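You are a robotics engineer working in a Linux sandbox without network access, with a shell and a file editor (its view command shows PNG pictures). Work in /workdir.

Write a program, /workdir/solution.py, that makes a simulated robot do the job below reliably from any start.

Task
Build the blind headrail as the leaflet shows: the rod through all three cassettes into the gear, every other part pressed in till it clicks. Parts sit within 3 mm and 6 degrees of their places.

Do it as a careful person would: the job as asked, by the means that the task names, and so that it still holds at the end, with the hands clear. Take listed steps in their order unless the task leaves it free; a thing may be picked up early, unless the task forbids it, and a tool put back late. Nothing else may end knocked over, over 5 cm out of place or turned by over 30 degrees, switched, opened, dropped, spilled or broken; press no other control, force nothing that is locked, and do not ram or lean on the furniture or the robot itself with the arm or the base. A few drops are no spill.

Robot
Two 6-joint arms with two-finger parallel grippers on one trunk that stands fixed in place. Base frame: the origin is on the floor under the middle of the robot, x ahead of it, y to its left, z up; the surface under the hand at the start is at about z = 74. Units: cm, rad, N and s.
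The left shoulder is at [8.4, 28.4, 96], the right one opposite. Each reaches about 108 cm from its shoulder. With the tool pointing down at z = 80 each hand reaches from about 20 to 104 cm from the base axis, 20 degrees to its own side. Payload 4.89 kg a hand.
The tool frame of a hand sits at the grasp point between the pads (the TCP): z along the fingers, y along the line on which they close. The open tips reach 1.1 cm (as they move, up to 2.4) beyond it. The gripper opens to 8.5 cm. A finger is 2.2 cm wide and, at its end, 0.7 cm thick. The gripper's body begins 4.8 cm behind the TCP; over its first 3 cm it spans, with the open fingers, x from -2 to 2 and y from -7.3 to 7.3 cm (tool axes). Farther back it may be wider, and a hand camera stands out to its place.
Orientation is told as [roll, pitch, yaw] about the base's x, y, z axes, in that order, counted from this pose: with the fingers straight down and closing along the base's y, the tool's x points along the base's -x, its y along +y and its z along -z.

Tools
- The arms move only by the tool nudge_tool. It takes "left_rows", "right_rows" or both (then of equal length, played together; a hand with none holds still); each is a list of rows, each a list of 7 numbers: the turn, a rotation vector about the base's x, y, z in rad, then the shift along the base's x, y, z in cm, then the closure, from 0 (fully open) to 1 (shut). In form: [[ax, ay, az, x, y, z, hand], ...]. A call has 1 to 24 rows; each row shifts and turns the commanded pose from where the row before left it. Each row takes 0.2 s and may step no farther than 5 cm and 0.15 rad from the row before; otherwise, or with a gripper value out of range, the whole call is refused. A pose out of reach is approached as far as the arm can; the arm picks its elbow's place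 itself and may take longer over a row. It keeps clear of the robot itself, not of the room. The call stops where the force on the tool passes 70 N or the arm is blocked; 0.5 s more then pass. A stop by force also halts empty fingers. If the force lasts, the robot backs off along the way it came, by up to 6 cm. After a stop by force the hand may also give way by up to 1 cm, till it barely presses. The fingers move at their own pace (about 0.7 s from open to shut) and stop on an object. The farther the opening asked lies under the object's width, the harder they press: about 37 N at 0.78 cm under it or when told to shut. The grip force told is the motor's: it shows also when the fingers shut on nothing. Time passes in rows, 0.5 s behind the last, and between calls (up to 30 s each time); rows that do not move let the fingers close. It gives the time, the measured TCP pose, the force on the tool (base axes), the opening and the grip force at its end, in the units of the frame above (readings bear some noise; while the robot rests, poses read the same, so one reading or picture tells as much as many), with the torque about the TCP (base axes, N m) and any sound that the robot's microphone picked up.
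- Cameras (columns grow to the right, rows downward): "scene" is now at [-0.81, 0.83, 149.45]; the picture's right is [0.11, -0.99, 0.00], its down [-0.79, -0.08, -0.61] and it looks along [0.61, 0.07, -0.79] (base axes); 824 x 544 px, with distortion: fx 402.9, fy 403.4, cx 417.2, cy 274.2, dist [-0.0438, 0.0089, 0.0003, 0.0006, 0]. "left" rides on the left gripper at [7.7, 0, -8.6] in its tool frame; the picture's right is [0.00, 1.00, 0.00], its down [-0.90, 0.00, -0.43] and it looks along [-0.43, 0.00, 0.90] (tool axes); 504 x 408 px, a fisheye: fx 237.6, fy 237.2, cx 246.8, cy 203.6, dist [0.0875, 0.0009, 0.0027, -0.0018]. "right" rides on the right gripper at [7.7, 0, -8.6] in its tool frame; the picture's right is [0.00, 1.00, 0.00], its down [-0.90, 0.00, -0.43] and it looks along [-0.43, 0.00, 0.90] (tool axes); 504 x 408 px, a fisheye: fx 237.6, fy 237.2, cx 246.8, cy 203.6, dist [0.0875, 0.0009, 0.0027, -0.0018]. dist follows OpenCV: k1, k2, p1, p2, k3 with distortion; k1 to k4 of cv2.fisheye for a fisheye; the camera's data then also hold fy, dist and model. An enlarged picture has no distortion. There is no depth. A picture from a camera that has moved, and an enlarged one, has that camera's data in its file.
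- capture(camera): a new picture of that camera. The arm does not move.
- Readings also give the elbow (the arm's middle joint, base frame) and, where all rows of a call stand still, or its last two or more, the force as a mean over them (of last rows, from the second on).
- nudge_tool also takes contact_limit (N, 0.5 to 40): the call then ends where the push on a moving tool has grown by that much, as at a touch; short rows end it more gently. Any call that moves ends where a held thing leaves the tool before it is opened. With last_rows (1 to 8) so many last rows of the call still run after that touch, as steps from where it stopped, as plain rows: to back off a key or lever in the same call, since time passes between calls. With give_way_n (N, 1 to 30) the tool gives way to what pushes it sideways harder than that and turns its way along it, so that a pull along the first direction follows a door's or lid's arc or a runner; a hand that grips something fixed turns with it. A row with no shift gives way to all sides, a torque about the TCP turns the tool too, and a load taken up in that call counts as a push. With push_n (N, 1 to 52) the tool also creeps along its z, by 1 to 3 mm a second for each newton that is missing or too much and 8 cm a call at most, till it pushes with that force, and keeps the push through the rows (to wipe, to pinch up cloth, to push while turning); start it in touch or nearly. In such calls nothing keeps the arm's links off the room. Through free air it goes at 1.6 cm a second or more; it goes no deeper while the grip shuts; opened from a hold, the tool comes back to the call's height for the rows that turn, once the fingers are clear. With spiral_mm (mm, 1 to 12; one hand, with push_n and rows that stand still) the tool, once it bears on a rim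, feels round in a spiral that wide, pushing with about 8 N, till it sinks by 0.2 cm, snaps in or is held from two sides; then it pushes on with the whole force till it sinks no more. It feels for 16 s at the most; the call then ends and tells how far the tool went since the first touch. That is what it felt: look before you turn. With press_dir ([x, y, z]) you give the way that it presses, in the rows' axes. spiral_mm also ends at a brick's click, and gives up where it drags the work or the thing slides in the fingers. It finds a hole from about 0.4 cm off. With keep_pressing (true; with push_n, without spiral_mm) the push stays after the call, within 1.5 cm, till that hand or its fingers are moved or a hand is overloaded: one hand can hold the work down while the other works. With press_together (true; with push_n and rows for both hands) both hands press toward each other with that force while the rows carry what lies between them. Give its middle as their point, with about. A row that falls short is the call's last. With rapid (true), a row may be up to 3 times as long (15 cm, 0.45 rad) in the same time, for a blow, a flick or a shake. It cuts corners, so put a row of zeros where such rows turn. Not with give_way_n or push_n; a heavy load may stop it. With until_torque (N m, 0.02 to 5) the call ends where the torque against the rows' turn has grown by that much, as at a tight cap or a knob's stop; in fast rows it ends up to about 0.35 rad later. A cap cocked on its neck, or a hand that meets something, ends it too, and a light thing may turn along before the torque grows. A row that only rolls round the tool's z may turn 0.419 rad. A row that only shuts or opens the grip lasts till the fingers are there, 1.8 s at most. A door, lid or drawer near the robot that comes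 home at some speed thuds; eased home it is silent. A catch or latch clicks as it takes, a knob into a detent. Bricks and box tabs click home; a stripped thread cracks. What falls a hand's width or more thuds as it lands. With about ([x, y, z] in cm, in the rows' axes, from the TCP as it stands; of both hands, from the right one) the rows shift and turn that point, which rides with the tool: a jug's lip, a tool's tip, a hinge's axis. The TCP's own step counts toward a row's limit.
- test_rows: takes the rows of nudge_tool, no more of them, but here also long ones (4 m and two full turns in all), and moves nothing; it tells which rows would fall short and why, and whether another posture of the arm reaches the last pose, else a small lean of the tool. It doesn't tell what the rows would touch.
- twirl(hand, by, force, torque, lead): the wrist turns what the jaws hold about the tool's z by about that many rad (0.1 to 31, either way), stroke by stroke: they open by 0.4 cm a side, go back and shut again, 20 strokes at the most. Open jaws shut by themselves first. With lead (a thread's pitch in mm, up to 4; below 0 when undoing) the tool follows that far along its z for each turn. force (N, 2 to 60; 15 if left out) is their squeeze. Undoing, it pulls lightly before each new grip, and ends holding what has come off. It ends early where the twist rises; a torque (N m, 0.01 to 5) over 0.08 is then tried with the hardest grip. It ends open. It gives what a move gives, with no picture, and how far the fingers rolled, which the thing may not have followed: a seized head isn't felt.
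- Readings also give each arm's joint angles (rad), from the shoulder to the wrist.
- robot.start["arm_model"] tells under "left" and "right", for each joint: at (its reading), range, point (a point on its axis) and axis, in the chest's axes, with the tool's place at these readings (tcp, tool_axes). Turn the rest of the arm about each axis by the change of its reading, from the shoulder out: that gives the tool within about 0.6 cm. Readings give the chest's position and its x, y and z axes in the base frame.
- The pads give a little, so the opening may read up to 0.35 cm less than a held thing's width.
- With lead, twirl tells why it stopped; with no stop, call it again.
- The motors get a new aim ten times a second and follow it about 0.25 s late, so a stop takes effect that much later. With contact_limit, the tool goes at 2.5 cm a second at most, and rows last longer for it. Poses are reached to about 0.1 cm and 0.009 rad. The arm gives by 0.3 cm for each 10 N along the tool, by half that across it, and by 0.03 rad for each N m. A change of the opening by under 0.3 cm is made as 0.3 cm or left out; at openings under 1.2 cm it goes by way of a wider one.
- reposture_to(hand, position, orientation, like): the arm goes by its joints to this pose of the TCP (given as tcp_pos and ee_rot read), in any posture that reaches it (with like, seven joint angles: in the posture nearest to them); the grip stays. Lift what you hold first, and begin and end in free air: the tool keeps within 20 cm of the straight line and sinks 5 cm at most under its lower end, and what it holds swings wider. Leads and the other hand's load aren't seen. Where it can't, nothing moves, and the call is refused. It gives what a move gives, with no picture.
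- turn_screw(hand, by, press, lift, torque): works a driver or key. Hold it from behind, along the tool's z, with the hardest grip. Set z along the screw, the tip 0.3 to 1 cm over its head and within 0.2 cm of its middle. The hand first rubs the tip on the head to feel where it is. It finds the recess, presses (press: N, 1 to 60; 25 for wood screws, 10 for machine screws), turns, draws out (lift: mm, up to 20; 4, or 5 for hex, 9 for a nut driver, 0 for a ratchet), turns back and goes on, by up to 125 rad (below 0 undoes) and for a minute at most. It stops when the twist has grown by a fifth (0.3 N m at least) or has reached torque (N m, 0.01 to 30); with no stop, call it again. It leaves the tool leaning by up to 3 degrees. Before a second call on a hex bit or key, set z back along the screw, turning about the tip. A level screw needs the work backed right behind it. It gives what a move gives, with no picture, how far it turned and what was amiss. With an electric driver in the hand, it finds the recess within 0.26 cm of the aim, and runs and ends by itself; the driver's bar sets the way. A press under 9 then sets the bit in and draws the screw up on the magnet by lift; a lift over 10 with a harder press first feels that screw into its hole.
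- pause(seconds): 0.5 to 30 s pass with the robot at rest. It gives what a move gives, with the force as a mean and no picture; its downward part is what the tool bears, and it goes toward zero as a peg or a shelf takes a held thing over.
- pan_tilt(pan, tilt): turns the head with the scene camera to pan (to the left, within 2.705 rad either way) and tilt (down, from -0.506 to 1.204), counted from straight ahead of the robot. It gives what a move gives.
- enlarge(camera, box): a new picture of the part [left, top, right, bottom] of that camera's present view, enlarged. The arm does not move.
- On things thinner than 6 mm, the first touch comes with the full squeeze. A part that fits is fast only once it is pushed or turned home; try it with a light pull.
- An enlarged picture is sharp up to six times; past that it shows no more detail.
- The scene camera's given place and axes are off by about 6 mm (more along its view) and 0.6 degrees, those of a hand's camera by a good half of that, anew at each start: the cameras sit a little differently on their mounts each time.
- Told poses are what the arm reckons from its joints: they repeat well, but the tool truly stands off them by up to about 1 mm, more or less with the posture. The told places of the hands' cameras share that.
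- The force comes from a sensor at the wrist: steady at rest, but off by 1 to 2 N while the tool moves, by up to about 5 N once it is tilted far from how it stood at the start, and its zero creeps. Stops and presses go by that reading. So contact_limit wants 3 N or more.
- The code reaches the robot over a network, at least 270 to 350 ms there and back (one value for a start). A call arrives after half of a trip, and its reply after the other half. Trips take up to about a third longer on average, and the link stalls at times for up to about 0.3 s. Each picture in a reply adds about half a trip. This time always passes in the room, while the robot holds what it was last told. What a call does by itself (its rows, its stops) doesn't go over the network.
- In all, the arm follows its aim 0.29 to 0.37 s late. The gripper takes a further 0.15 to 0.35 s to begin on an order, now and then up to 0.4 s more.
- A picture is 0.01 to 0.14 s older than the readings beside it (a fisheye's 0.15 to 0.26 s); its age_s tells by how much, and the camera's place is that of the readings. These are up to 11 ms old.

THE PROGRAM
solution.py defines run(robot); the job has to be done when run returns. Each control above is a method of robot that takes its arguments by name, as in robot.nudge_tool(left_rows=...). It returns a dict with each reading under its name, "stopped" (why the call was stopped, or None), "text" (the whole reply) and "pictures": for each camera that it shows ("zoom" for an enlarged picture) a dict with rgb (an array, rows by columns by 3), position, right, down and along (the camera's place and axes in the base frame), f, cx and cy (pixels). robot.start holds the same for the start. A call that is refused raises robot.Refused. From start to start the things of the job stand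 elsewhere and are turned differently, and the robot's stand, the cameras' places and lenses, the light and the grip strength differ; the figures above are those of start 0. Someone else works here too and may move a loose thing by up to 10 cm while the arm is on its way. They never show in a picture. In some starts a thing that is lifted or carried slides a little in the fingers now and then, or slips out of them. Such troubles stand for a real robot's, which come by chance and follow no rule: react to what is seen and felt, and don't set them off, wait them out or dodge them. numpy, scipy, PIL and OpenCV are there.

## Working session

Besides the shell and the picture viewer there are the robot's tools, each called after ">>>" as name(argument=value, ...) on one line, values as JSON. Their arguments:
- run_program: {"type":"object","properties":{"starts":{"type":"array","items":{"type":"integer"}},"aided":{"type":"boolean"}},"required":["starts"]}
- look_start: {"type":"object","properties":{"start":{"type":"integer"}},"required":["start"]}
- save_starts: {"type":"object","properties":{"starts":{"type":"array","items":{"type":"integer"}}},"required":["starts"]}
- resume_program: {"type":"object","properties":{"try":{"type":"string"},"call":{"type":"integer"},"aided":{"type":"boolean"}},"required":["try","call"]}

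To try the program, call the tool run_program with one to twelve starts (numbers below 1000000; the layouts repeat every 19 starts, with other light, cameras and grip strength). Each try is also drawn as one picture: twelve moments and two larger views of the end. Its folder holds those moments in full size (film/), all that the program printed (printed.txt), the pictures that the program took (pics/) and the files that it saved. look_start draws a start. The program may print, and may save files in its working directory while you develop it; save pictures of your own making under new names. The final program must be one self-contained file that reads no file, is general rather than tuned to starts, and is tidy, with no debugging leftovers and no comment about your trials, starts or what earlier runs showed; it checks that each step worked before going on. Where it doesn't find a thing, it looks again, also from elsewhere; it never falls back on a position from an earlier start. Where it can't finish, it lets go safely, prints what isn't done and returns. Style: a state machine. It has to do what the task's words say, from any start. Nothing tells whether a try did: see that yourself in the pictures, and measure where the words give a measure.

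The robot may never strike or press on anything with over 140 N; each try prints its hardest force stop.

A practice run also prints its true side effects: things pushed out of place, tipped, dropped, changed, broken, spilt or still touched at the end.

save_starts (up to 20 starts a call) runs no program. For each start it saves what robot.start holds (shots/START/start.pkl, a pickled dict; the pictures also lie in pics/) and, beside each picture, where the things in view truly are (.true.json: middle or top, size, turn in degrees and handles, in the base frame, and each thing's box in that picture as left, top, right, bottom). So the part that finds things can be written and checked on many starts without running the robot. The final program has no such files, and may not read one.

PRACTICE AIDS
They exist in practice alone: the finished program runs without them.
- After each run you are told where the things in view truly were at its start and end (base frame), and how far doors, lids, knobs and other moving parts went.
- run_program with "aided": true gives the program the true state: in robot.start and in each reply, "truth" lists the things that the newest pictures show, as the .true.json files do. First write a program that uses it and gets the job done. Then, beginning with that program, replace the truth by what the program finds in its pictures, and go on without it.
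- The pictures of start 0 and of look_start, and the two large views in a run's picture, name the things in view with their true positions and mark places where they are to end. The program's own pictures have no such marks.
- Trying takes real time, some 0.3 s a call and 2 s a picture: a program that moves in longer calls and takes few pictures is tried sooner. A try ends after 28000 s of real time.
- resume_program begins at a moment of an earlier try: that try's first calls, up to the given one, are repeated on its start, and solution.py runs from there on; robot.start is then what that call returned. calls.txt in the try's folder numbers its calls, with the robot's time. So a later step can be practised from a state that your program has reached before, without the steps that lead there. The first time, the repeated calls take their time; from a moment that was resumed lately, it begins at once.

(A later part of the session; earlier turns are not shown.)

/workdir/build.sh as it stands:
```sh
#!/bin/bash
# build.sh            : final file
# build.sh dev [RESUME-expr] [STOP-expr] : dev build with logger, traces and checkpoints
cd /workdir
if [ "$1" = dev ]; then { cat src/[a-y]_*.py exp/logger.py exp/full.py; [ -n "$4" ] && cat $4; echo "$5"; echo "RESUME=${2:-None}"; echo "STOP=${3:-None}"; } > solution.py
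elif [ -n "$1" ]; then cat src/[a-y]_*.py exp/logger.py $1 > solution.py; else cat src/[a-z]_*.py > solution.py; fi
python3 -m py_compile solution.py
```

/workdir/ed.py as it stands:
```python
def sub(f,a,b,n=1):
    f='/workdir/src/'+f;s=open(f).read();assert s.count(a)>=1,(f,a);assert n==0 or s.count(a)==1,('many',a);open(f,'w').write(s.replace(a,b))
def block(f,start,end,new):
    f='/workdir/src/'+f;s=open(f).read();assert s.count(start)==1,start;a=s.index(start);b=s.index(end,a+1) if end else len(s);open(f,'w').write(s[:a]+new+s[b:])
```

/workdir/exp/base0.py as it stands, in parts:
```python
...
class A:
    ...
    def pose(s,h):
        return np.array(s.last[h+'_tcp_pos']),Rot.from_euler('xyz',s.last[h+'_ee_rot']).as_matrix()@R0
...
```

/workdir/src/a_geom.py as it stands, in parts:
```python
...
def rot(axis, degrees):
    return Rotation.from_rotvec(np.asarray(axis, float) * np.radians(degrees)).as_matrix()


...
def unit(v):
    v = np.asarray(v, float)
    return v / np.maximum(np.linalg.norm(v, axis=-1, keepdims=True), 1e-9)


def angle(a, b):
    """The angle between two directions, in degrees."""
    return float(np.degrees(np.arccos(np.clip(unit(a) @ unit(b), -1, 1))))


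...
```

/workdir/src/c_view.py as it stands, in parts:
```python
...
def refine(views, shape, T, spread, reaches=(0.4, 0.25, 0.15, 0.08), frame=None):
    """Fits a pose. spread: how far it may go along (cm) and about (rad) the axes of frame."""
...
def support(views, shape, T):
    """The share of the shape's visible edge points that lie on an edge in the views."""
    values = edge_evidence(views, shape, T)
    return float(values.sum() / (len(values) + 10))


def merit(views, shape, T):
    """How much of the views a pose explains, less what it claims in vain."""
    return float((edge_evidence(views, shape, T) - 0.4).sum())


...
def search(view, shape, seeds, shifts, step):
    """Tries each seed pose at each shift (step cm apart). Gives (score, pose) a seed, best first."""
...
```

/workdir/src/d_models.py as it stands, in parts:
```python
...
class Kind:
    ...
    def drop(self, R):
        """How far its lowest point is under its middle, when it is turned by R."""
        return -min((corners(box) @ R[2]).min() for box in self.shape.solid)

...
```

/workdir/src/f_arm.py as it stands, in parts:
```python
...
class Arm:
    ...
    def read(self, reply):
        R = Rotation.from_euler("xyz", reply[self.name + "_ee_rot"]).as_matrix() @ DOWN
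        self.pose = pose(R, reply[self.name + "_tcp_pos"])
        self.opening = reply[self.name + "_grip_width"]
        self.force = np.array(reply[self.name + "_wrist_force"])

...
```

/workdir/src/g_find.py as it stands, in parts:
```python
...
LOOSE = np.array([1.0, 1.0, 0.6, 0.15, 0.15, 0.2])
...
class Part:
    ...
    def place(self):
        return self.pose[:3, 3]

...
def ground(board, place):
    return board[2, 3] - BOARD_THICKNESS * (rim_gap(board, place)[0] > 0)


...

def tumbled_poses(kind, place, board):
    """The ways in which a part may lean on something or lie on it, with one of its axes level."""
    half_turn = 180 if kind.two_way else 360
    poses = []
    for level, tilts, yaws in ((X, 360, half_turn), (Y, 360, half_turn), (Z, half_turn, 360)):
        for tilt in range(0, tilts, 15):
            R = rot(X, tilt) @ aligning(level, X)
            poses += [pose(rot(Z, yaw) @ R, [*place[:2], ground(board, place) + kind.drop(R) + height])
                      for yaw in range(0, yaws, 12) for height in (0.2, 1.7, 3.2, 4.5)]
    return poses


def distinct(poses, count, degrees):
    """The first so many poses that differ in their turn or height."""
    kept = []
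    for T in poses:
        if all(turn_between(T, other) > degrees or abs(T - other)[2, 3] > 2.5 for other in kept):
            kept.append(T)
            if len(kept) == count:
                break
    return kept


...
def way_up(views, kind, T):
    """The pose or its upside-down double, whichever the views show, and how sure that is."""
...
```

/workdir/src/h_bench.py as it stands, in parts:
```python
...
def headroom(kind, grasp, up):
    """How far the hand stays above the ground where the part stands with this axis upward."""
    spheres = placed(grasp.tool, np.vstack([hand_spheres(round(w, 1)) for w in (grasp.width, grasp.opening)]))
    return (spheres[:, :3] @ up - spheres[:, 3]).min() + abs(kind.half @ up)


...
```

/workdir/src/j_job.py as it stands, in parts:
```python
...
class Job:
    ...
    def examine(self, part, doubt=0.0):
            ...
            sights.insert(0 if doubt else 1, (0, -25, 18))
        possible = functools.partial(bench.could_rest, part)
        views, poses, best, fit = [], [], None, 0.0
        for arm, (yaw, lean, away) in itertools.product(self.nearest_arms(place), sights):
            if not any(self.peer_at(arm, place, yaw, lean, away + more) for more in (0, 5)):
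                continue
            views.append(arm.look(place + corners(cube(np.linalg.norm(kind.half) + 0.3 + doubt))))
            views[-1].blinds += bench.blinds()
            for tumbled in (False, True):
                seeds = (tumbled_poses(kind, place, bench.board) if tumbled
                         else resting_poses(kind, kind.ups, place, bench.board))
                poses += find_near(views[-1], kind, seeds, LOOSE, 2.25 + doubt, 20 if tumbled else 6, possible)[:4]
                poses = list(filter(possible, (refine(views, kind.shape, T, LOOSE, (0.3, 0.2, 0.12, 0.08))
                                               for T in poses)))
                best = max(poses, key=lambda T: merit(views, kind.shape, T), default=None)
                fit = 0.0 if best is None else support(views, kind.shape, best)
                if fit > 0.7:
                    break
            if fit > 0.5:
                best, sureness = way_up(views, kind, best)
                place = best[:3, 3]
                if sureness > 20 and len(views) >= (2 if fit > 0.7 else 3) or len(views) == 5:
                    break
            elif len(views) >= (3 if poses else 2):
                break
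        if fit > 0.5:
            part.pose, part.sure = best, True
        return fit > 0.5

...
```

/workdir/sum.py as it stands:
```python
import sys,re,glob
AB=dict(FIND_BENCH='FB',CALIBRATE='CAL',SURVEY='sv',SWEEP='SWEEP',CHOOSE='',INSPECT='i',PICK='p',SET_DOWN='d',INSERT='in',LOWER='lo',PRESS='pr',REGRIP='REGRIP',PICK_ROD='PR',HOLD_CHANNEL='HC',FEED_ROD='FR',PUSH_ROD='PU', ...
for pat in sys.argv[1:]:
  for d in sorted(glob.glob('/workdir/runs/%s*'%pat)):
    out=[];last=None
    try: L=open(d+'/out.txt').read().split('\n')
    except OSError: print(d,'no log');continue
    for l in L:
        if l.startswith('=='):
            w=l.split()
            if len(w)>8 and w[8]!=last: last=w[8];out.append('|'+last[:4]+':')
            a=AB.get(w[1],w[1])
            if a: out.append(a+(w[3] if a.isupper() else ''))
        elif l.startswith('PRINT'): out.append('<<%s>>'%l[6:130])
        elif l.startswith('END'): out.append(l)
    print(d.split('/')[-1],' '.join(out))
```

```bash
cd /workdir && python3 - <<'E'
exec(open('ed.py').read())
block('g_find.py','def tumbled_poses(','def distinct(','''def tumbled_poses(kind, place, board):
    """The ways in which a part may lean on something or lie on it."""
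    poses = []
    for k, rise in enumerate(np.linspace(-1, 1, 190)):
        up = rot(Z, 137.508 * k) @ (np.sqrt(1 - rise ** 2), 0, rise)
        R = rot(unit(np.cross(up, Z) + 1e-6 * X), angle(up, Z))
        if up[1] >= 0 or not kind.two_way:
            poses += [pose(rot(Z, yaw) @ R, [*place[:2], ground(board, place) + kind.drop(R) + height])
                      for yaw in range(0, 360, 15) for height in (0.2, 1.7, 3.2, 4.5)]
    return poses


def at_depth(views, shape, T):
    """The pose moved along the line of sight of the view before to where the last one shows it."""
    sight = unit(T[:3, 3] - views[-2].eye)
    return search(views[-1], shape, [T], np.outer(np.arange(-2.4, 2.5, 0.15), sight), 0.2)[0][1]


''')
sub('j_job.py','''            for tumbled in (False, True):
''','''            poses += [at_depth(views, kind.shape, T) for T in poses[:4]]
            for tumbled in (False, True):
''')
sub('j_job.py','''                poses = list(filter(possible, (refine(views, kind.shape, T, LOOSE, (0.3, 0.2, 0.12, 0.08))
                                               for T in poses)))
                best = max(poses, key=lambda T: merit(views, kind.shape, T), default=None)
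                fit = 0.0 if best is None else support(views, kind.shape, best)
''','''                poses = [refine(views, kind.shape, T, LOOSE, (0.3, 0.2, 0.12, 0.08)) for T in poses]
                poses = sorted(filter(possible, poses), key=lambda T: -merit(views, kind.shape, T))
                fit = support(views, kind.shape, poses[0]) if poses else 0.0
''')
sub('j_job.py','''                best, sureness = way_up(views, kind, best)
''','''                best, sureness = way_up(views, kind, poses[0])
''')
E
sed -n '/def examine/,/def inspect(/p' src/j_job.py
```

```text
    def examine(self, part, doubt=0.0):
        """Looks at a part from several sides till it is clear how it lies. False if it isn't there.

        doubt: how much farther than usual it may be from its place."""
        bench, kind, place = self.bench, part.kind, part.place
        level = part.pose[:3, 2] if abs(part.up @ Z) < 0.5 else part.pose[:3, 0]
        yaws = sorted(((heading(level) + a + 180) % 360 - 180 for a in (45, 135, 225, 315)), key=abs)
        sights = [(yaw, 20, 19) for yaw in yaws] + [(yaw, 0, 22) for yaw in yaws + [0]]
        if kind is PLUG or doubt:
            sights.insert(0 if doubt else 1, (0, -25, 18))
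        possible = functools.partial(bench.could_rest, part)
        views, poses, best, fit = [], [], None, 0.0
        for arm, (yaw, lean, away) in itertools.product(self.nearest_arms(place), sights):
            if not any(self.peer_at(arm, place, yaw, lean, away + more) for more in (0, 5)):
                continue
            views.append(arm.look(place + corners(cube(np.linalg.norm(kind.half) + 0.3 + doubt))))
            views[-1].blinds += bench.blinds()
            poses += [at_depth(views, kind.shape, T) for T in poses[:4]]
            for tumbled in (False, True):
                seeds = (tumbled_poses(kind, place, bench.board) if tumbled
                         else resting_poses(kind, kind.ups, place, bench.board))
                poses += find_near(views[-1], kind, seeds, LOOSE, 2.25 + doubt, 20 if tumbled else 6, possible)[:4]
                poses = [refine(views, kind.shape, T, LOOSE, (0.3, 0.2, 0.12, 0.08)) for T in poses]
                poses = sorted(filter(possible, poses), key=lambda T: -merit(views, kind.shape, T))
                fit = support(views, kind.shape, poses[0]) if poses else 0.0
                if fit > 0.7:
                    break
            if fit > 0.5:
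                best, sureness = way_up(views, kind, poses[0])
                place = best[:3, 3]
                if sureness > 20 and len(views) >= (2 if fit > 0.7 else 3) or len(views) == 5:
                    break
            elif len(views) >= (3 if poses else 2):
                break
        if fit > 0.5:
            part.pose, part.sure = best, True
        return fit > 0.5

    def inspect(self):
```

```bash
cd /workdir && ./build.sh dev None "lambda job,st: job.troubles>7" exp/drops.py "SEED=0;P_DROP=0.7" && rm -rf runs/00* runs/01*
```

```text
(no output)
```

>>> run_program(starts=[103,107,108,104,106,109,111], aided=true)

```text
start 103: the program ran to its end; ended at 2103 s after 995 calls; force stops 0; side effects: none; picture: runs/025_start103/film.png
truly, at the start (base frame, cm): drive rod middle [45.8, 10.0, 76.3], turned -90.0 degrees; winder gear middle [41.6, 41.3, 76.5], turned -75.0 degrees; cord cassette middle [74.2, -30.3, 75.9], turned -46.0 degrees; cord cassette middle [63.7, -0.5, 76.3], turned -27.0 degrees; cord cassette middle [75.7, -10.2, 75.4], turned 147.0 degrees; end plug middle [60.6, -12.9, 75.8], turned 133.0 degrees; mounting clip middle [51.6, 49.0, 75.7], turned 68.0 degrees; mounting clip middle [47.6, 30.3, 75.7], turned 98.0 degrees; headrail work board middle [55.3, 7.0, 75.0], turned -90.0 degrees; headrail channel middle [56.3, 13.0, 76.6], turned -90.0 degrees
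truly, at the end (base frame, cm): drive rod middle [56.6, 14.2, 76.8], turned -91.0 degrees; winder gear middle [56.7, 31.0, 77.5], turned -91.0 degrees; cord cassette middle [56.5, 2.0, 77.3], turned -90.0 degrees; cord cassette middle [56.7, 24.4, 77.3], turned 90.0 degrees; cord cassette middle [56.6, 13.2, 77.3], turned -91.0 degrees; end plug middle [56.4, -3.7, 77.4], turned 89.0 degrees; mounting clip middle [57.2, 5.8, 78.8], turned -108.0 degrees; mounting clip middle [56.6, 18.8, 77.5], turned -90.0 degrees; headrail channel middle [56.6, 13.2, 76.6], turned -90.0 degrees; headrail work board middle [55.3, 7.0, 75.0], turned -90.0 degrees; headrail leaflet middle [94.5, 9.1, 87.3], turned -99.0 degrees
INSERT: TEST DROP
INSERT: TEST DROP
INSERT: TEST DROP
PICK_ROD: TEST DROP
INSERT: TEST DROP
PICK: the hand can't get at the clip
INSERT: TEST DROP
PICK: the hand can't get at the clip
PICK: the hand can't get at the clip
PICK: the hand can't get at the clip
PICK: the hand can't get at the clip
PICK: the hand can't get at the clip
PICK: the hand can't get at the clip
PICK: the hand can't get at the clip

start 107: the program ran to its end; ended at 1726 s after 945 calls; force stops 0; side effects: rail channel is still touched; rail rod is still touched; picture: runs/025_start107/film.png
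truly, at the start (base frame, cm): drive rod middle [55.8, 10.0, 76.3], turned -90.0 degrees; winder gear middle [48.1, 32.0, 76.1], turned 169.0 degrees; cord cassette middle [84.3, -6.5, 75.9], turned 154.0 degrees; cord cassette middle [80.8, -27.5, 76.3], turned -50.0 degrees; cord cassette middle [75.8, -38.1, 75.9], turned -143.0 degrees; end plug middle [47.9, -29.5, 75.4], turned -180.0 degrees; mounting clip middle [82.8, 41.2, 75.2], turned -110.0 degrees; mounting clip middle [92.3, 46.0, 74.8], turned 89.0 degrees; headrail channel middle [66.3, 13.0, 76.6], turned -90.0 degrees; headrail work board middle [65.3, 7.0, 75.0], turned -90.0 degrees
truly, at the end (base frame, cm): drive rod middle [66.0, -4.9, 76.6], turned -92.0 degrees; winder gear middle [66.3, 32.0, 77.5], turned -90.0 degrees; cord cassette middle [66.3, 25.5, 77.3], turned 90.0 degrees; cord cassette middle [66.3, 14.3, 77.3], turned -90.0 degrees; cord cassette middle [66.2, 3.1, 77.3], turned 90.0 degrees; end plug middle [47.7, -29.5, 75.4], turned -180.0 degrees; mounting clip middle [82.8, 41.2, 75.2], turned -110.0 degrees; mounting clip middle [92.3, 46.0, 74.8], turned 89.0 degrees; headrail work board middle [65.3, 7.0, 75.0], turned -90.0 degrees; headrail channel middle [66.3, 14.3, 76.6], turned -90.0 degrees; headrail leaflet middle [104.8, 5.1, 87.3], turned -79.0 degrees
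CALIBRATE: the channel has moved
INSERT: TEST DROP
INSERT: TEST DROP
SET_DOWN: the left hand was stopped on its way: stopped in row 16 (left hand): the held thing left the tool; the commanded pose is now the measured one
INSERT: TEST DROP
INSERT: TEST DROP
PICK_ROD: the right hand was stopped: stopped in row 6 (right hand): the held thing left the tool; the commanded pose is now the measured one
PICK_ROD: the right hand was stopped on its way: stopped in row 5 (right hand): the held thing left the tool; the commanded pose is now the measured one
FEED_ROD: TEST DROP
PUSH_ROD: the fingers don't get behind the rod
PUSH_ROD: the fingers don't get behind the rod
PUSH_ROD: the fingers don't get behind the rod
PUSH_ROD: the fingers don't get behind the rod
PUSH_ROD: the fingers don't get behind the rod

start 108: the program ran to its end; ended at 2216 s after 1125 calls; force stops 0; side effects: rail channel is still touched; picture: runs/025_start108/film.png
truly, at the start (base frame, cm): drive rod middle [35.8, 0.0, 76.3], turned -90.0 degrees; winder gear middle [53.0, 8.7, 76.5], turned -88.0 degrees; cord cassette middle [46.3, -23.0, 76.3], turned -4.0 degrees; cord cassette middle [40.8, -42.5, 76.3], turned 101.0 degrees; cord cassette middle [32.1, -38.1, 76.3], turned 38.0 degrees; end plug middle [42.5, -17.3, 75.8], turned -86.0 degrees; mounting clip middle [52.6, -2.2, 75.7], turned 59.0 degrees; mounting clip middle [62.0, 19.3, 75.2], turned -11.0 degrees; headrail channel middle [46.3, 3.0, 76.6], turned -90.0 degrees; headrail work board middle [45.3, -3.0, 75.0], turned -90.0 degrees; headrail leaflet middle [83.5, -0.7, 87.3], turned -97.0 degrees
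truly, at the end (base frame, cm): drive rod middle [46.4, -29.6, 75.3], turned -91.0 degrees; winder gear middle [46.9, 21.0, 77.5], turned -90.0 degrees; cord cassette middle [46.8, 14.4, 77.3], turned -90.0 degrees; cord cassette middle [46.6, -8.0, 77.3], turned -91.0 degrees; cord cassette middle [46.7, 3.2, 77.3], turned 90.0 degrees; end plug middle [57.4, -13.0, 75.8], turned 57.0 degrees; mounting clip middle [52.7, -2.2, 75.7], turned 59.0 degrees; mounting clip middle [62.1, 19.3, 75.2], turned -11.0 degrees; headrail work board middle [45.4, -3.0, 75.0], turned -90.0 degrees; headrail channel middle [46.7, 3.2, 76.6], turned -91.0 degrees; headrail leaflet middle [83.5, -0.7, 87.3], turned -97.0 degrees
INSPECT: no gear shows where one was seen
INSERT: TEST DROP
INSERT: TEST DROP
SET_DOWN: the right hand was stopped on its way: stopped in row 4 (right hand): the held thing left the tool; the commanded pose is now the measured one
INSERT: TEST DROP
INSERT: TEST DROP
FEED_ROD: TEST DROP
FEED_ROD: the right hand doesn't hold what it should
PUSH_ROD: the rod doesn't go home
PUSH_ROD: the rod doesn't go home
PUSH_ROD: the rod doesn't go home
PUSH_ROD: the rod doesn't go home
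PUSH_ROD: the rod doesn't go home
PUSH_ROD: the rod doesn't go home

start 104: the program ran to its end; ended at 2484 s after 1048 calls; force stops 0; side effects: none; picture: runs/025_start104/film.png
truly, at the start (base frame, cm): drive rod middle [45.8, 0.0, 76.3], turned -90.0 degrees; winder gear middle [63.3, 9.3, 76.5], turned 152.0 degrees; cord cassette middle [63.1, -48.5, 75.8], turned 173.0 degrees; cord cassette middle [69.9, -14.5, 76.3], turned -25.0 degrees; cord cassette middle [45.6, -21.1, 76.3], turned -140.0 degrees; end plug middle [40.7, -0.9, 75.8], turned -169.0 degrees; mounting clip middle [48.7, 39.1, 75.2], turned 14.0 degrees; mounting clip middle [51.7, 32.7, 75.7], turned 8.0 degrees; headrail channel middle [56.3, 3.0, 76.6], turned -90.0 degrees; headrail work board middle [55.3, -3.0, 75.0], turned -90.0 degrees; headrail leaflet middle [90.0, -6.7, 87.3], turned -103.0 degrees
truly, at the end (base frame, cm): drive rod middle [56.5, 4.2, 76.8], turned -90.0 degrees; winder gear middle [56.6, 20.9, 77.5], turned -91.0 degrees; cord cassette middle [56.4, -8.1, 77.3], turned -90.0 degrees; cord cassette middle [56.5, 14.3, 77.3], turned 90.0 degrees; cord cassette middle [56.5, 3.1, 77.3], turned -91.0 degrees; end plug middle [56.4, -13.9, 77.4], turned 90.0 degrees; mounting clip middle [48.7, 38.9, 75.2], turned 16.0 degrees; mounting clip middle [55.7, 9.1, 77.0], turned -78.0 degrees; headrail work board middle [55.3, -3.0, 75.0], turned -90.0 degrees; headrail channel middle [56.5, 3.1, 76.6], turned -90.0 degrees; headrail leaflet middle [90.0, -6.7, 87.3], turned -103.0 degrees
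INSERT: TEST DROP
INSPECT: no cassette shows where one was seen
INSERT: TEST DROP
PICK_ROD: TEST DROP
INSERT: TEST DROP
PICK: the hand can't get at the clip
PICK: the hand can't get at the clip
INSPECT: no clip shows where one was seen
INSERT: the clip doesn't go into the channel
PICK: the hand can't get at the clip
INSERT: the clip doesn't go into the channel
INSPECT: no clip shows where one was seen

start 106: the program ran to its end; ended at 1915 s after 996 calls; force stops 0; side effects: none; picture: runs/025_start106/film.png
truly, at the start (base frame, cm): drive rod middle [40.8, 10.0, 76.3], turned -90.0 degrees; winder gear middle [45.2, 50.8, 76.4], turned 36.0 degrees; cord cassette middle [48.4, -18.0, 76.3], turned -141.0 degrees; cord cassette middle [56.3, -38.7, 75.9], turned 18.0 degrees; cord cassette middle [61.4, -14.9, 76.3], turned -29.0 degrees; end plug middle [33.6, 10.9, 75.6], turned -180.0 degrees; mounting clip middle [60.2, 34.5, 75.7], turned 31.0 degrees; mounting clip middle [66.0, -1.9, 75.2], turned -61.0 degrees; headrail work board middle [50.3, 7.0, 75.0], turned -90.0 degrees; headrail channel middle [51.3, 13.0, 76.6], turned -90.0 degrees; headrail leaflet middle [84.9, 0.2, 87.3], turned -77.0 degrees
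truly, at the end (base frame, cm): drive rod middle [51.3, 14.3, 76.8], turned -90.0 degrees; winder gear middle [51.3, 31.1, 77.5], turned -90.0 degrees; cord cassette middle [51.3, 13.3, 77.3], turned -90.0 degrees; cord cassette middle [51.4, 2.1, 77.3], turned 90.0 degrees; cord cassette middle [51.3, 24.5, 77.3], turned -90.0 degrees; end plug middle [51.4, -3.6, 77.4], turned 90.0 degrees; mounting clip middle [51.3, 18.9, 77.5], turned -90.0 degrees; mounting clip middle [51.4, 7.7, 77.5], turned -90.0 degrees; headrail channel middle [51.3, 13.3, 76.6], turned -90.0 degrees
INSERT: the right hand was stopped on its way: stopped in row 11 (right hand): the held thing left the tool; the commanded pose is now the measured one
INSERT: the left hand was stopped on its way: stopped in row 18 (left hand): the held thing left the tool; the commanded pose is now the measured one
INSERT: TEST DROP
PICK: the left hand was stopped on its way: stopped in row 2 (left hand): the held thing left the tool; the commanded pose is now the measured one
INSERT: TEST DROP
INSPECT: no cassette shows where one was seen
INSERT: TEST DROP
INSERT: the left hand was stopped on its way: stopped in row 4 (left hand): the held thing left the tool; the commanded pose is now the measured one
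FEED_ROD: TEST DROP
INSERT: TEST DROP
The headrail is built.

start 109: the program ran to its end; ended at 540 s after 274 calls; force stops 0; side effects: none; picture: runs/025_start109/film.png
truly, at the start (base frame, cm): drive rod middle [50.8, 0.0, 76.3], turned -90.0 degrees; winder gear middle [67.5, 9.3, 76.5], turned 130.0 degrees; cord cassette middle [58.5, -18.3, 76.3], turned -9.0 degrees; cord cassette middle [56.6, -24.3, 76.3], turned -92.0 degrees; cord cassette middle [74.3, -40.1, 76.3], turned 171.0 degrees; end plug middle [42.3, -24.7, 75.4], turned 180.0 degrees; mounting clip middle [54.9, 18.5, 75.7], turned -173.0 degrees; mounting clip middle [74.2, 16.4, 75.7], turned -137.0 degrees; headrail channel middle [61.3, 3.0, 76.6], turned -90.0 degrees; headrail work board middle [60.3, -3.0, 75.0], turned -90.0 degrees
truly, at the end (base frame, cm): drive rod middle [50.8, 0.0, 76.3], turned -90.0 degrees; winder gear middle [61.3, 20.8, 77.5], turned -90.0 degrees; cord cassette middle [60.9, 12.9, 79.1], turned 90.0 degrees; cord cassette middle [56.6, -24.3, 76.3], turned -92.0 degrees; cord cassette middle [74.3, -40.1, 76.3], turned 171.0 degrees; end plug middle [42.2, -24.7, 75.4], turned 180.0 degrees; mounting clip middle [54.9, 18.5, 75.7], turned -173.0 degrees; mounting clip middle [74.2, 16.4, 75.7], turned -137.0 degrees; headrail channel middle [61.3, 3.1, 76.6], turned -90.0 degrees; headrail work board middle [60.3, -3.0, 75.0], turned -90.0 degrees; headrail leaflet middle [95.4, 0.6, 87.3], turned -79.0 degrees
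INSERT: TEST DROP
INSPECT: no cassette shows where one was seen
INSERT: TEST DROP
SURVEY: the right hand was stopped: it fell short
SURVEY: the right hand was stopped: it fell short
SURVEY: the right hand was stopped: it fell short
SURVEY: the right hand was stopped: it fell short
SURVEY: the right hand was stopped: it fell short
SURVEY: the right hand was stopped: it fell short

start 111: the program ran to its end; ended at 2598 s after 1387 calls; force stops 0; side effects: none; picture: runs/025_start111/film.png
truly, at the start (base frame, cm): drive rod middle [45.8, 0.0, 76.3], turned -90.0 degrees; winder gear middle [56.2, 41.5, 76.1], turned 70.0 degrees; cord cassette middle [68.3, -5.6, 76.3], turned 125.0 degrees; cord cassette middle [73.1, -37.1, 75.9], turned 98.0 degrees; cord cassette middle [55.0, -44.6, 76.3], turned 106.0 degrees; end plug middle [59.9, -23.7, 75.8], turned -42.0 degrees; mounting clip middle [49.2, 36.0, 75.7], turned 36.0 degrees; mounting clip middle [50.1, 13.1, 75.7], turned -47.0 degrees; headrail channel middle [56.3, 3.0, 76.6], turned -90.0 degrees; headrail work board middle [55.3, -3.0, 75.0], turned -90.0 degrees
truly, at the end (base frame, cm): drive rod middle [56.5, -19.6, 76.5], turned -92.0 degrees; winder gear middle [57.3, 21.9, 77.5], turned -91.0 degrees; cord cassette middle [57.2, 15.3, 77.3], turned 90.0 degrees; cord cassette middle [57.1, 4.1, 77.3], turned -91.0 degrees; cord cassette middle [57.0, -7.1, 77.3], turned 89.0 degrees; end plug middle [59.0, -17.0, 76.3], turned -169.0 degrees; mounting clip middle [57.1, -1.5, 77.5], turned -90.0 degrees; mounting clip middle [57.2, 9.7, 77.5], turned 90.0 degrees
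INSERT: TEST DROP
PICK: the right hand was stopped: stopped in row 5 (right hand): the held thing left the tool; the commanded pose is now the measured one
INSERT: TEST DROP
INSERT: TEST DROP
FEED_ROD: TEST DROP
PICK_ROD: the right hand was stopped: stopped in row 8 (right hand): the held thing left the tool; the commanded pose is now the measured one
PICK_ROD: the right hand was stopped: stopped in row 8 (right hand): the held thing left the tool; the commanded pose is now the measured one
PICK_ROD: the right hand was stopped: stopped in row 8 (right hand): the held thing left the tool; the commanded pose is now the measured one
PUSH_ROD: the fingers don't get behind the rod
INSERT: TEST DROP
INSERT: the right hand was stopped on its way: stopped in row 15 (right hand): the held thing left the tool; the commanded pose is now the measured one
PICK: the left hand was stopped on its way: stopped in row 3 (left hand): the held thing left the tool; the commanded pose is now the measured one
INSERT: TEST DROP
PICK: the left hand was stopped: stopped in row 6 (left hand): the held thing left the tool; the commanded pose is now the measured one
INSERT: TEST DROP
Clicked in, but not seen in the last picture: a plug.
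The headrail is built.
```

```bash
cd /workdir
python3 sum.py 025 | cut -c1-1500; ls runs/025_start111 runs/025_start111/pics | head -20
```

```text
025_start103 |gear: FB0 CAL7 sv i p d p d p in <<INSERT: TEST DROP>> REC116 sv i p d p in lo pr |cass: sv i p d p in lo pr sv i p d p in <<INSERT: TEST DROP>> REC311 sv FOLLOW_LEAD324 p d p in lo pr sv i p d p in <<INSERT: TEST DROP>> REC426 sv i p d p in lo pr |rod: sv i p d INSPECT_ROD531 PR537 <<PICK_ROD: TEST DROP>> REC551 sv INSPECT_ROD564 PR570 HC581 FR588 PU606 |plug: sv p d p in lo pr |clip: sv i p in <<INSERT: TEST DROP>> REC724 sv FOLLOW_LEAD737 p <<PICK: the hand can't get at the clip>> REC743 sv i p d p d p in lo pr sv i p in <<INSERT: TEST DROP>> REC866 sv FOLLOW_LEAD879 p <<PICK: the hand can't get at the clip>> REC885 sv i p <<PICK: the hand can't get at the clip>> REC904 sv i p <<PICK: the hand can't get at the clip>> REC923 sv i p <<PICK: the hand can't get at the clip>> REC941 sv i p <<PICK: the hand can't get at the clip>> REC959 sv i p <<PICK: the hand can't get at the clip>> REC977 sv i p <<PICK: the hand can't get at the clip>> REC995 END real 2913 t 2102.2 calls 995
025_start104 |gear: FB0 CAL7 sv i p d p in <<INSERT: TEST DROP>> REC95 sv i p d p in lo pr |cass: sv i p d p in lo pr sv i <<INSPECT: no cassette shows where one was seen>> REC260 sv i p d p in lo pr sv i p d p in <<INSERT: TEST DROP>> REC380 sv i p d p in lo pr |rod: sv i p d INSPECT_ROD486 PR492 <<PICK_ROD: TEST DROP>> REC506 sv INSPECT_ROD519 PR525 HC536 FR543 PU561 |plug: sv p d p in lo pr |clip: sv i p in <<INSERT: TEST DROP>> REC668 sv FOLLOW_LEAD681 p i p <<PICK: the hand can't get at the clip>> REC704 sv FOLLOW_LEAD717 FOLLOW_LEAD723 p <<PICK: the hand can't get at the clip>> REC734 sv FOLLOW_LEAD747 FOLLOW_LEAD756 p i <<INSPECT: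 no clip shows where one was seen>> REC781 sv FOLLOW_LEAD794 sv i p in <<INSERT: the clip doesn't go into the channel>> REC872 BACK874 sv FOLLOW_LEAD889 FOLLOW_LEAD898 FOLLOW_LEAD909 p <<PICK: the hand can't get at the clip>> REC920 sv FOLLOW_LEAD933 sv i p in <<INSERT: the clip doesn't go into the channel>> REC1011 BACK1013 sv FOLLOW_LEAD1028 p i <<INSPECT: no clip shows where one was seen>> REC1048 END real 3023 t 2482.9 calls 1048
025_start106 |gear: FB0 CAL7 sv i p d p in lo pr |cass: sv i p d p in <<INSERT: the right hand was stopped on its way: stopped in row 11 (right hand): the held thing left the tool; the commanded p>> REC157 sv i p in <<INSERT: the left hand was stopped on its way: stopped in row 18 (left hand): the held thing left the tool; the commanded pos>> REC185 sv FOLLOW_LEAD198 p in <<INSERT: TEST DROP>> REC217 sv FOLLOW_LEAD230 p <<PICK: the left hand was stopped on its way: stopped in row 2 (left hand): the held thing left the tool; the commanded pose i>> REC249 sv i p d p d p in lo pr sv i p d p in <<INSERT: TEST DROP>> REC388 sv i p d p in lo pr sv i p i <<INSPECT: no cassette shows where one was seen>> REC485 sv i p d p in <<INSERT: TEST DROP>> REC533 sv FOLLOW_LEAD546 p d p in <<INSERT: the left hand was stopped on its way: stopped in row 4 (left hand): the held thing left the tool; the commanded pose>> REC581 sv i p in lo pr |rod: sv INSPECT_ROD647 PR653 HC664 FR671 <<FEED_ROD: TEST DROP>> REC681 sv INSPECT_ROD698 PR704 HC715 FR721 PU739 |plug: sv i p d p d p in lo pr |clip: sv i p in lo pr sv i p in <<INSERT: TEST DROP>> REC938 sv FOLLOW_LEAD951 p in lo pr CHECK993 <<The headrail is built.>> END real 2176 t 1914.2 calls 996
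025_start107 |gear: FB0 CAL7 <<CALIBRATE: the channel has moved>> REC42 FB45 CAL50 sv i p d p in <<INSERT: TEST DROP>> REC140 sv i p d p d p in lo pr |cass: sv i p d p d p in <<INSERT: TEST DROP>> REC290 sv FOLLOW_LEAD303 p d <<SET_DOWN: the left hand was stopped on its way: stopped in row 16 (left hand): the held thing left the tool; the commanded p>> REC319 sv i p d p in lo pr sv i p d p in <<INSERT: TEST DROP>> REC442 sv i p d p in lo pr sv i p d p in <<INSERT: TEST DROP>> REC561 sv FOLLOW_LEAD574 p d p in lo pr |rod: sv INSPECT_ROD644 PR650 <<PICK_ROD: the right hand was stopped: stopped in row 6 (right hand): the held thing left the tool; the commanded pose is now>> REC659 sv INSPECT_ROD672 PR678 <<PICK_ROD: the right hand was stopped on its way: stopped in row 5 (right hand): the held thing left the tool; the commanded >> REC689 sv INSPECT_ROD702 PR708 HC719 FR726 <<FEED_ROD: TEST DROP>> REC736 sv INSPECT_ROD753 PR759 HC770 FR776 PU796 <<PUSH_ROD: the fingers don't get behind the rod>> REC825 sv HC842 PU848 <<PUSH_ROD: the fingers don't get behind the rod>> REC855 sv HC872 PU878 <<PUSH_ROD: the fingers don't get behind the rod>> REC885 sv HC902 PU908 <<PUSH_ROD: the fingers don't get behind the rod>> REC915 sv HC932 PU938 <<PUSH_ROD: the fingers don't get behind the rod>> REC945 END real 1976 t 1725.5 calls 945
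025_start108 |gear: FB0 CAL7 sv i <<INSPECT: no gear shows where one was seen>> REC63 sv i p d p in <<INSERT: TEST DROP>> REC110 sv i p d p in lo pr |cass: sv i p d p in <<INSERT: TEST DROP>> REC235 sv i p d <<SET_DOWN: the right hand was stopped on its way: stopped in row 4 (right hand): the held thing left the tool; the commanded >> REC267 sv FOLLOW_LEAD280 p d p in lo pr sv i p d p in <<INSERT: TEST DROP>> REC393 sv i p d p d p in lo pr sv i p d p in <<INSERT: TEST DROP>> REC526 sv i p d p in lo pr |rod: sv i p d INSPECT_ROD639 PR645 HC656 FR663 <<FEED_ROD: TEST DROP>> REC673 sv INSPECT_ROD690 PR696 HC707 FR713 <<FEED_ROD: the right hand doesn't hold what it should>> REC727 sv HC744 PU750 <<PUSH_ROD: the rod doesn't go home>> REC795 sv HC812 PU818 <<PUSH_ROD: the rod doesn't go home>> REC861 sv HC878 PU884 <<PUSH_ROD: the rod doesn't go home>> REC927 sv HC944 PU950 <<PUSH_ROD: the rod doesn't go home>> REC993 sv HC1010 PU1016 <<PUSH_ROD: the rod doesn't go home>> REC1059 sv HC1076 PU1082 <<PUSH_ROD: the rod doesn't go home>> REC1125 END real 2850 t 2214.5 calls 1125
025_start109 |gear: FB0 CAL7 sv i p d p in <<INSERT: TEST DROP>> REC96 sv i p d p in lo pr |cass: sv i p i <<INSPECT: no cassette shows where one was seen>> REC198 sv i p d p in <<INSERT: TEST DROP>> REC246 sv <<SURVEY: the right hand was stopped: it fell short>> REC251 sv <<SURVEY: the right hand was stopped: it fell short>> REC256 sv <<SURVEY: the right hand was stopped: it fell short>> REC261 sv <<SURVEY: the right hand was stopped: it fell short>> REC266 sv <<SURVEY: the right hand was stopped: it fell short>> REC270 sv <<SURVEY: the right hand was stopped: it fell short>> REC274 END real 624 t 539.3 calls 274
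025_start111 |gear: FB0 CAL7 sv i p d p in <<INSERT: TEST DROP>> REC95 sv i p d p in lo pr |cass: sv i p d p <<PICK: the right hand was stopped: stopped in row 5 (right hand): the held thing left the tool; the commanded pose is now the>> REC213 sv i p in <<INSERT: TEST DROP>> REC245 sv FOLLOW_LEAD258 p d p in lo pr sv i p d p d p in lo pr sv i p d p in <<INSERT: TEST DROP>> REC452 sv FOLLOW_LEAD465 p d p in lo pr |rod: sv i p d INSPECT_ROD564 PR570 HC581 FR588 <<FEED_ROD: TEST DROP>> REC593 sv INSPECT_ROD610 PR616 <<PICK_ROD: the right hand was stopped: stopped in row 8 (right hand): the held thing left the tool; the commanded pose is now>> REC625 sv INSPECT_ROD638 PR644 <<PICK_ROD: the right hand was stopped: stopped in row 8 (right hand): the held thing left the tool; the commanded pose is now>> REC653 sv INSPECT_ROD666 PR672 <<PICK_ROD: the right hand was stopped: stopped in row 8 (right hand): the held thing left the tool; the commanded pose is now>> REC680 sv INSPECT_ROD693 PR699 HC709 FR715 PU733 <<PUSH_ROD: the fingers don't get behind the rod>> REC762 sv HC779 PU785 |plug: sv i p d p in <<INSERT: TEST DROP>> REC864 sv i p d p d p in <<INSERT: the right hand was stopped on its way: stopped in row 15 (right hand): the held thing left the tool; the commanded p>> REC933 sv i p in lo pr |clip: sv i p d p <<PICK: the left hand was stopped on its way: stopped in row 3 (left hand): the held thing left the tool; the commanded pose i>> REC1060 sv FOLLOW_LEAD1073 p d p d p in <<
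runs/025_start111:
calls.txt
ck.pkl
film
film.png
out.txt
pics
printed.txt
solution.py
trace.pkl

runs/025_start111/pics:
000_left.json
000_left.png
000_right.json
000_right.png
000_scene.json
000_scene.png
007_scene.json
007_scene.png
```

```bash
cd /workdir && awk '/^== RECOVER/{c++} c>=3' runs/025_start109/out.txt | head -40 | cut -c1-230; grep -n "TEST DROP" runs/025_start109/out.txt
```

```text
== RECOVER call 246 t 495.8 real 592 cassette [ 72.29 -13.05  77.03] x[-1.    0.01 -0.  ] z[-0.  0.  1.]
   [247] t=497.4 r 3  [62.82, 15.24, 85.22] [0.028, 0.436, 1.635] F [-0.3, -0.6, 0.5] w 4.09 g 0.0  
   [248] t=499.5 r 3  [62.82, 15.24, 85.22] [0.028, 0.436, 1.635] F [-0.5, -0.4, 0.3] w 5.28 g 0.1  
   [249] t=502.0 r 7  [62.8, 16.92, 88.82] [0.028, 0.436, 1.635] F [-0.2, -0.6, -0.1] w 5.28 g 0.0  
   [250] t=504.0 r 4  [62.79, 16.86, 92.77] [0.023, 0.433, 1.634] F [-0.2, -0.4, 0.0] w 5.28 g 0.0  
== SURVEY call 250 t 504.0 real 598 cassette [ 72.29 -13.05  77.03] x[-1.    0.01 -0.  ] z[-0.  0.  1.]
   [251] t=505.2 r 7  [62.68, 16.73, 93.37] [0.023, 0.433, 1.634] F [-0.1, -0.1, -0.1] w 5.28 g 0.1  ['right hand out of reach, approached as far as the arm can: row 1 (row 1: joint 3 at its en']
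PRINT SURVEY: the right hand was stopped: it fell short
== RECOVER call 251 t 505.2 real 598 cassette [ 72.29 -13.05  77.03] x[-1.    0.01 -0.  ] z[-0.  0.  1.]
   [252] t=506.9 r 3  [62.69, 16.73, 93.36] [0.023, 0.433, 1.634] F [-0.2, -0.4, -0.1] w 5.28 g 0.0  
   [253] t=508.9 r 3  [62.69, 16.73, 93.36] [0.023, 0.433, 1.634] F [-0.2, -0.3, 0.1] w 6.47 g 0.0  
   [254] t=510.4 r 7  [62.54, 16.87, 93.96] [0.019, 0.428, 1.634] F [-0.1, -0.4, -0.1] w 6.47 g 0.1  ['right hand out of reach, approached as far as the arm can: row 2 (row 2: joint 3 at its en']
   [255] t=511.8 r 4  [62.45, 16.73, 95.17] [0.012, 0.424, 1.634] F [0.0, -0.3, 0.0] w 6.47 g 0.1  ['right hand out of reach, approached as far as the arm can: row 2 (row 2: joint 3 at its en']
== SURVEY call 255 t 511.8 real 603 cassette [ 72.29 -13.05  77.03] x[-1.    0.01 -0.  ] z[-0.  0.  1.]
   [256] t=513.3 r 7  [62.32, 16.55, 96.55] [0.007, 0.419, 1.634] F [-0.1, -0.3, 0.0] w 6.47 g 0.1  ['right hand out of reach, approached as far as the arm can: row 2 (row 2: joint 3 at its en']
PRINT SURVEY: the right hand was stopped: it fell short
== RECOVER call 256 t 513.3 real 604 cassette [ 72.29 -13.05  77.03] x[-1.    0.01 -0.  ] z[-0.  0.  1.]
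   [257] t=515.0 r 3  [62.31, 16.55, 96.53] [0.007, 0.419, 1.634] F [-0.2, -0.1, -0.2] w 6.47 g 0.1  
   [258] t=517.1 r 3  [62.31, 16.55, 96.54] [0.007, 0.419, 1.634] F [-0.3, -0.2, -0.2] w 7.66 g 0.3  
   [259] t=518.5 r 7  [62.16, 16.63, 97.03] [0.004, 0.415, 1.634] F [-0.1, -0.1, 0.5] w 7.66 g 0.0  ['right hand out of reach, approached as far as the arm can: row 2 (row 2: joint 3 at its en']
   [260] t=519.9 r 4  [62.01, 16.49, 98.32] [-0.004, 0.41, 1.634] F [-0.5, -0.3, 0.3] w 7.66 g 0.1  ['right hand out of reach, approached as far as the arm can: row 2 (row 2: joint 3 at its en']
== SURVEY call 260 t 519.9 real 609 cassette [ 72.29 -13.05  77.03] x[-1.    0.01 -0.  ] z[-0.  0.  1.]
   [261] t=521.1 r 7  [61.96, 16.34, 98.94] [-0.005, 0.408, 1.633] F [-0.2, -0.1, -0.2] w 7.66 g 0.1  ['right hand out of reach, approached as far as the arm can: row 1 (row 1: joint 3 at its en']
PRINT SURVEY: the right hand was stopped: it fell short
== RECOVER call 261 t 521.1 real 610 cassette [ 72.29 -13.05  77.03] x[-1.    0.01 -0.  ] z[-0.  0.  1.]
   [262] t=522.8 r 3  [61.95, 16.35, 98.95] [-0.005, 0.408, 1.633] F [-0.7, -0.3, -0.3] w 7.66 g 0.1  
   [263] t=524.6 r 3  [61.95, 16.35, 98.95] [-0.005, 0.408, 1.633] F [-0.6, -0.1, -0.1] w 8.47 g 0.1  
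   [264] t=525.8 r 6  [61.83, 16.4, 99.34] [-0.009, 0.407, 1.634] F [-0.2, -0.3, 0.3] w 8.47 g 0.1  ['right hand out of reach, approached as far as the arm can: row 1 (row 1: joint 3 at its en']
   [265] t=527.0 r 4  [61.77, 16.3, 99.99] [-0.012, 0.403, 1.634] F [-0.6, -0.4, 0.2] w 8.47 g 0.1  ['right hand out of reach, approached as far as the arm can: row 1 (row 1: joint 3 at its en']
== SURVEY call 265 t 527.0 real 614 cassette [ 72.29 -13.05  77.03] x[-1.    0.01 -0.  ] z[-0.  0.  1.]
   [266] t=528.2 r 7  [61.68, 16.18, 100.61] [-0.016, 0.402, 1.633] F [-0.3, -0.2, 0.0] w 8.47 g 0.0  ['right hand out of reach, approached as far as the arm can: row 1 (row 1: joint 3 at its en']
PRINT SURVEY: the right hand was stopped: it fell short
== RECOVER call 266 t 528.2 real 615 cassette [ 72.29 -13.05  77.03] x[-1.    0.01 -0.  ] z[-0.  0.  1.]
   [267] t=529.9 r 3  [61.67, 16.17, 100.6] [-0.014, 0.402, 1.633] F [-0.4, -0.4, 0.1] w 8.47 g 0.0  
   [268] t=531.4 r 7  [61.55, 16.27, 101.13] [-0.015, 0.393, 1.634] F [-0.3, -0.1, 0.0] w 8.47 g 0.1  ['right hand out of reach, approached as far as the arm can: row 2 (row 2: joint 3 at its en']
   [269] t=532.8 r 4  [61.49, 16.18, 101.69] [-0.023, 0.395, 1.637] F [-0.4, 0.0, 0.2] w 8.47 g 0.0  ['right hand out of reach, approached as far as the arm can: row 1 (row 1: joint 3 at its en']
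== SURVEY call 269 t 532.8 real 618 cassette [ 72.29 -13.05  77.03] x[-1.    0.01 -0.  ] z[-0.  0.  1.]
   [270] t=534.1 r 7  [61.37, 16.09, 102.39] [-0.026, 0.391, 1.637] F [-0.3, 0.0, 0.6] w 8.47 g 0.0  ['right hand out of reach, approached as far as the arm can: row 1 (row 1: joint 3 at its en']
PRINT SURVEY: the right hand was stopped: it fell short
== RECOVER call 270 t 534.1 real 619 cassette [ 72.29 -13.05  77.03] x[-1.    0.01 -0.  ] z[-0.  0.  1.]
98:PRINT INSERT: TEST DROP
294:PRINT INSERT: TEST DROP
```

```bash
cd /workdir && awk '/^== FEED_ROD call 588/{c=1} /^== SURVEY call 8[0-9][0-9]/{if(c)exit} c' runs/025_start111/out.txt | grep -v '^   \[' | cut -c1-220 | head -90
```

```text
== FEED_ROD call 588 t 1097.8 real 1291 rod 
  > find_rail 0.2s sup 0.92 marks 0.73 moved [ 0.01 -0.12  0.04] -0.62deg TRUE d=[ 0.13 -0.04  0.04] yaw -89.0 tilt 0
PRINT FEED_ROD: TEST DROP
== RECOVER call 593 t 1105.4 real 1305 rod 
== SURVEY call 599 t 1117.7 real 1319 rod 
  > find_rod 0.1s TRUE d=[ 1.42 -0.06 -1.7 ] yaw -73.0 tilt 12
== CHOOSE call 610 t 1125.7 real 1332 rod 
== INSPECT_ROD call 610 t 1125.7 real 1332 rod 
  > place_rod 0.7s [ 56.17 -14.35  77.97] x[ 0.29 -0.94 -0.17] z[ 0.05 -0.16  0.99] sup 0.77 TRUE d=[ 0.07  0.05 -0.03] yaw -73.0 tilt 12
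== PICK_ROD call 616 t 1138.3 real 1340 rod 
  > find_again 0.1s rod sup 0.82 moved [-0.26  0.84 -0.  ] 0.1deg TRUE d=[-0.2   0.89 -0.03] yaw -73.0 tilt 12
PRINT PICK_ROD: the right hand was stopped: stopped in row 8 (right hand): the held thing left the tool; the commanded pose is now the measured one
== RECOVER call 625 t 1159.5 real 1361 rod 
== SURVEY call 629 t 1167.1 real 1367 rod 
  > find_rod 0.1s TRUE d=[-0.43  0.13  1.19] yaw -72.0 tilt 90
== CHOOSE call 638 t 1170.8 real 1377 rod 
== INSPECT_ROD call 638 t 1170.8 real 1377 rod 
  > place_rod 0.7s [ 53.37 -15.22  75.15] x[ 0.31 -0.95  0.  ] z[0. 0. 1.] sup 0.82 TRUE d=[0.07 0.08 0.05] yaw -72.0 tilt 90
== PICK_ROD call 644 t 1183.2 real 1384 rod 
  > find_again 0.0s rod sup 0.83 moved [-0.12  0.48 -0.  ] 0.3deg TRUE d=[-0.05  0.56  0.05] yaw -72.0 tilt 90
PRINT PICK_ROD: the right hand was stopped: stopped in row 8 (right hand): the held thing left the tool; the commanded pose is now the measured one
== RECOVER call 653 t 1204.8 real 1402 rod 
== SURVEY call 657 t 1212.3 real 1408 rod 
  > find_rod 0.1s TRUE d=[-0.43  0.13  1.2 ] yaw -70.0 tilt 90
== CHOOSE call 666 t 1216.1 real 1419 rod 
== INSPECT_ROD call 666 t 1216.1 real 1419 rod 
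  > place_rod 0.7s [ 54.42 -15.01  75.15] x[ 0.34 -0.94  0.  ] z[0. 0. 1.] sup 0.79 TRUE d=[ 0.12 -0.01  0.05] yaw -70.0 tilt 90
== PICK_ROD call 672 t 1228.4 real 1428 rod 
  > find_again 0.0s rod sup 0.84 moved [ 0.  0. -0.] 0.2deg TRUE d=[ 0.12 -0.01  0.05] yaw -70.0 tilt 90
PRINT PICK_ROD: the right hand was stopped: stopped in row 8 (right hand): the held thing left the tool; the commanded pose is now the measured one
== RECOVER call 680 t 1244.4 real 1442 rod 
== SURVEY call 684 t 1251.8 real 1448 rod 
  > find_rod 0.1s TRUE d=[-0.39  0.06  1.2 ] yaw -70.0 tilt 90
== CHOOSE call 693 t 1255.3 real 1459 rod 
== INSPECT_ROD call 693 t 1255.3 real 1459 rod 
  > place_rod 0.7s [ 54.52 -15.09  75.15] x[ 0.34 -0.94  0.  ] z[0. 0. 1.] sup 0.77 TRUE d=[0.12 0.01 0.05] yaw -70.0 tilt 90
== PICK_ROD call 699 t 1267.7 real 1468 rod 
  > find_again 0.0s rod sup 0.81 moved [-0.01 -0.   -0.  ] 0.2deg TRUE d=[0.11 0.01 0.05] yaw -70.0 tilt 90
== HOLD_CHANNEL call 709 t 1286.5 real 1486 rod 
  > find_rail 0.2s sup 0.88 marks 0.73 moved [ 0.24  0.12 -0.01] 1.43deg TRUE d=[ 0.37  0.07 -0.01] yaw -89.0 tilt 0
== FEED_ROD call 715 t 1298.9 real 1501 rod 
  > find_rail 0.2s sup 0.88 marks 0.75 moved [-0.16 -0.11  0.06] -1.12deg TRUE d=[ 0.11 -0.04  0.05] yaw -89.0 tilt 0
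  > find_held_rod 0.3s sup 0.63 0.47 moved [-0.    0.04  0.  ] [-0.    0.   -0.02] TRUE d=[ 0.04 -0.05 -0.01] yaw -88.0 tilt 90
  > find_held_rod 0.3s sup 0.46 0.84 moved [-0.01  0.06  0.56] [-0.77 -0.01 -0.03] TRUE d=[-0.    0.04  0.51] yaw -89.0 tilt 90
== PUSH_ROD call 733 t 1338.5 real 1576 rod 
  > slide_rod 0.0s [-0.01  0.25  0.  ] TRUE d=[-0.03  0.24  0.46] yaw -89.0 tilt 90
  > slide_rod 0.0s [ 0.05 -3.    0.  ] TRUE d=[-0.2   4.9   0.35] yaw -89.0 tilt 90
  > slide_rod 0.0s [ 0.05 -3.    0.  ] TRUE d=[-0.28  9.94  0.35] yaw -89.0 tilt 90
PRINT PUSH_ROD: the fingers don't get behind the rod
== RECOVER call 762 t 1398.5 real 1681 rod 
== SURVEY call 768 t 1411.1 real 1698 rod 
== HOLD_CHANNEL call 779 t 1419.3 real 1709 rod 
  > find_rail 0.2s sup 0.89 marks 0.78 moved [ 0.45  0.09 -0.04] 0.73deg TRUE d=[ 0.39  0.13 -0.04] yaw -89.0 tilt 0
== PUSH_ROD call 785 t 1436.0 real 1719 rod 
  > slide_rod 0.0s [ 0.11 -3.   -0.  ] TRUE d=[-0.45  7.65  0.34] yaw -88.0 tilt 90
  > find_rail 0.2s sup 0.90 marks 0.58 moved [-0.16 -0.09  0.04] -1.33deg TRUE d=[0.13 0.04 0.04] yaw -88.0 tilt 0
  > slide_rod 0.0s [-0.08  3.    0.  ] TRUE d=[ 0.58 25.64  0.35] yaw -91.0 tilt 90
  > find_rail 0.2s sup 0.90 marks 0.75 moved [-0.32  0.17  0.06] -1.06deg TRUE d=[0.11 0.01 0.06] yaw -89.0 tilt 0
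```

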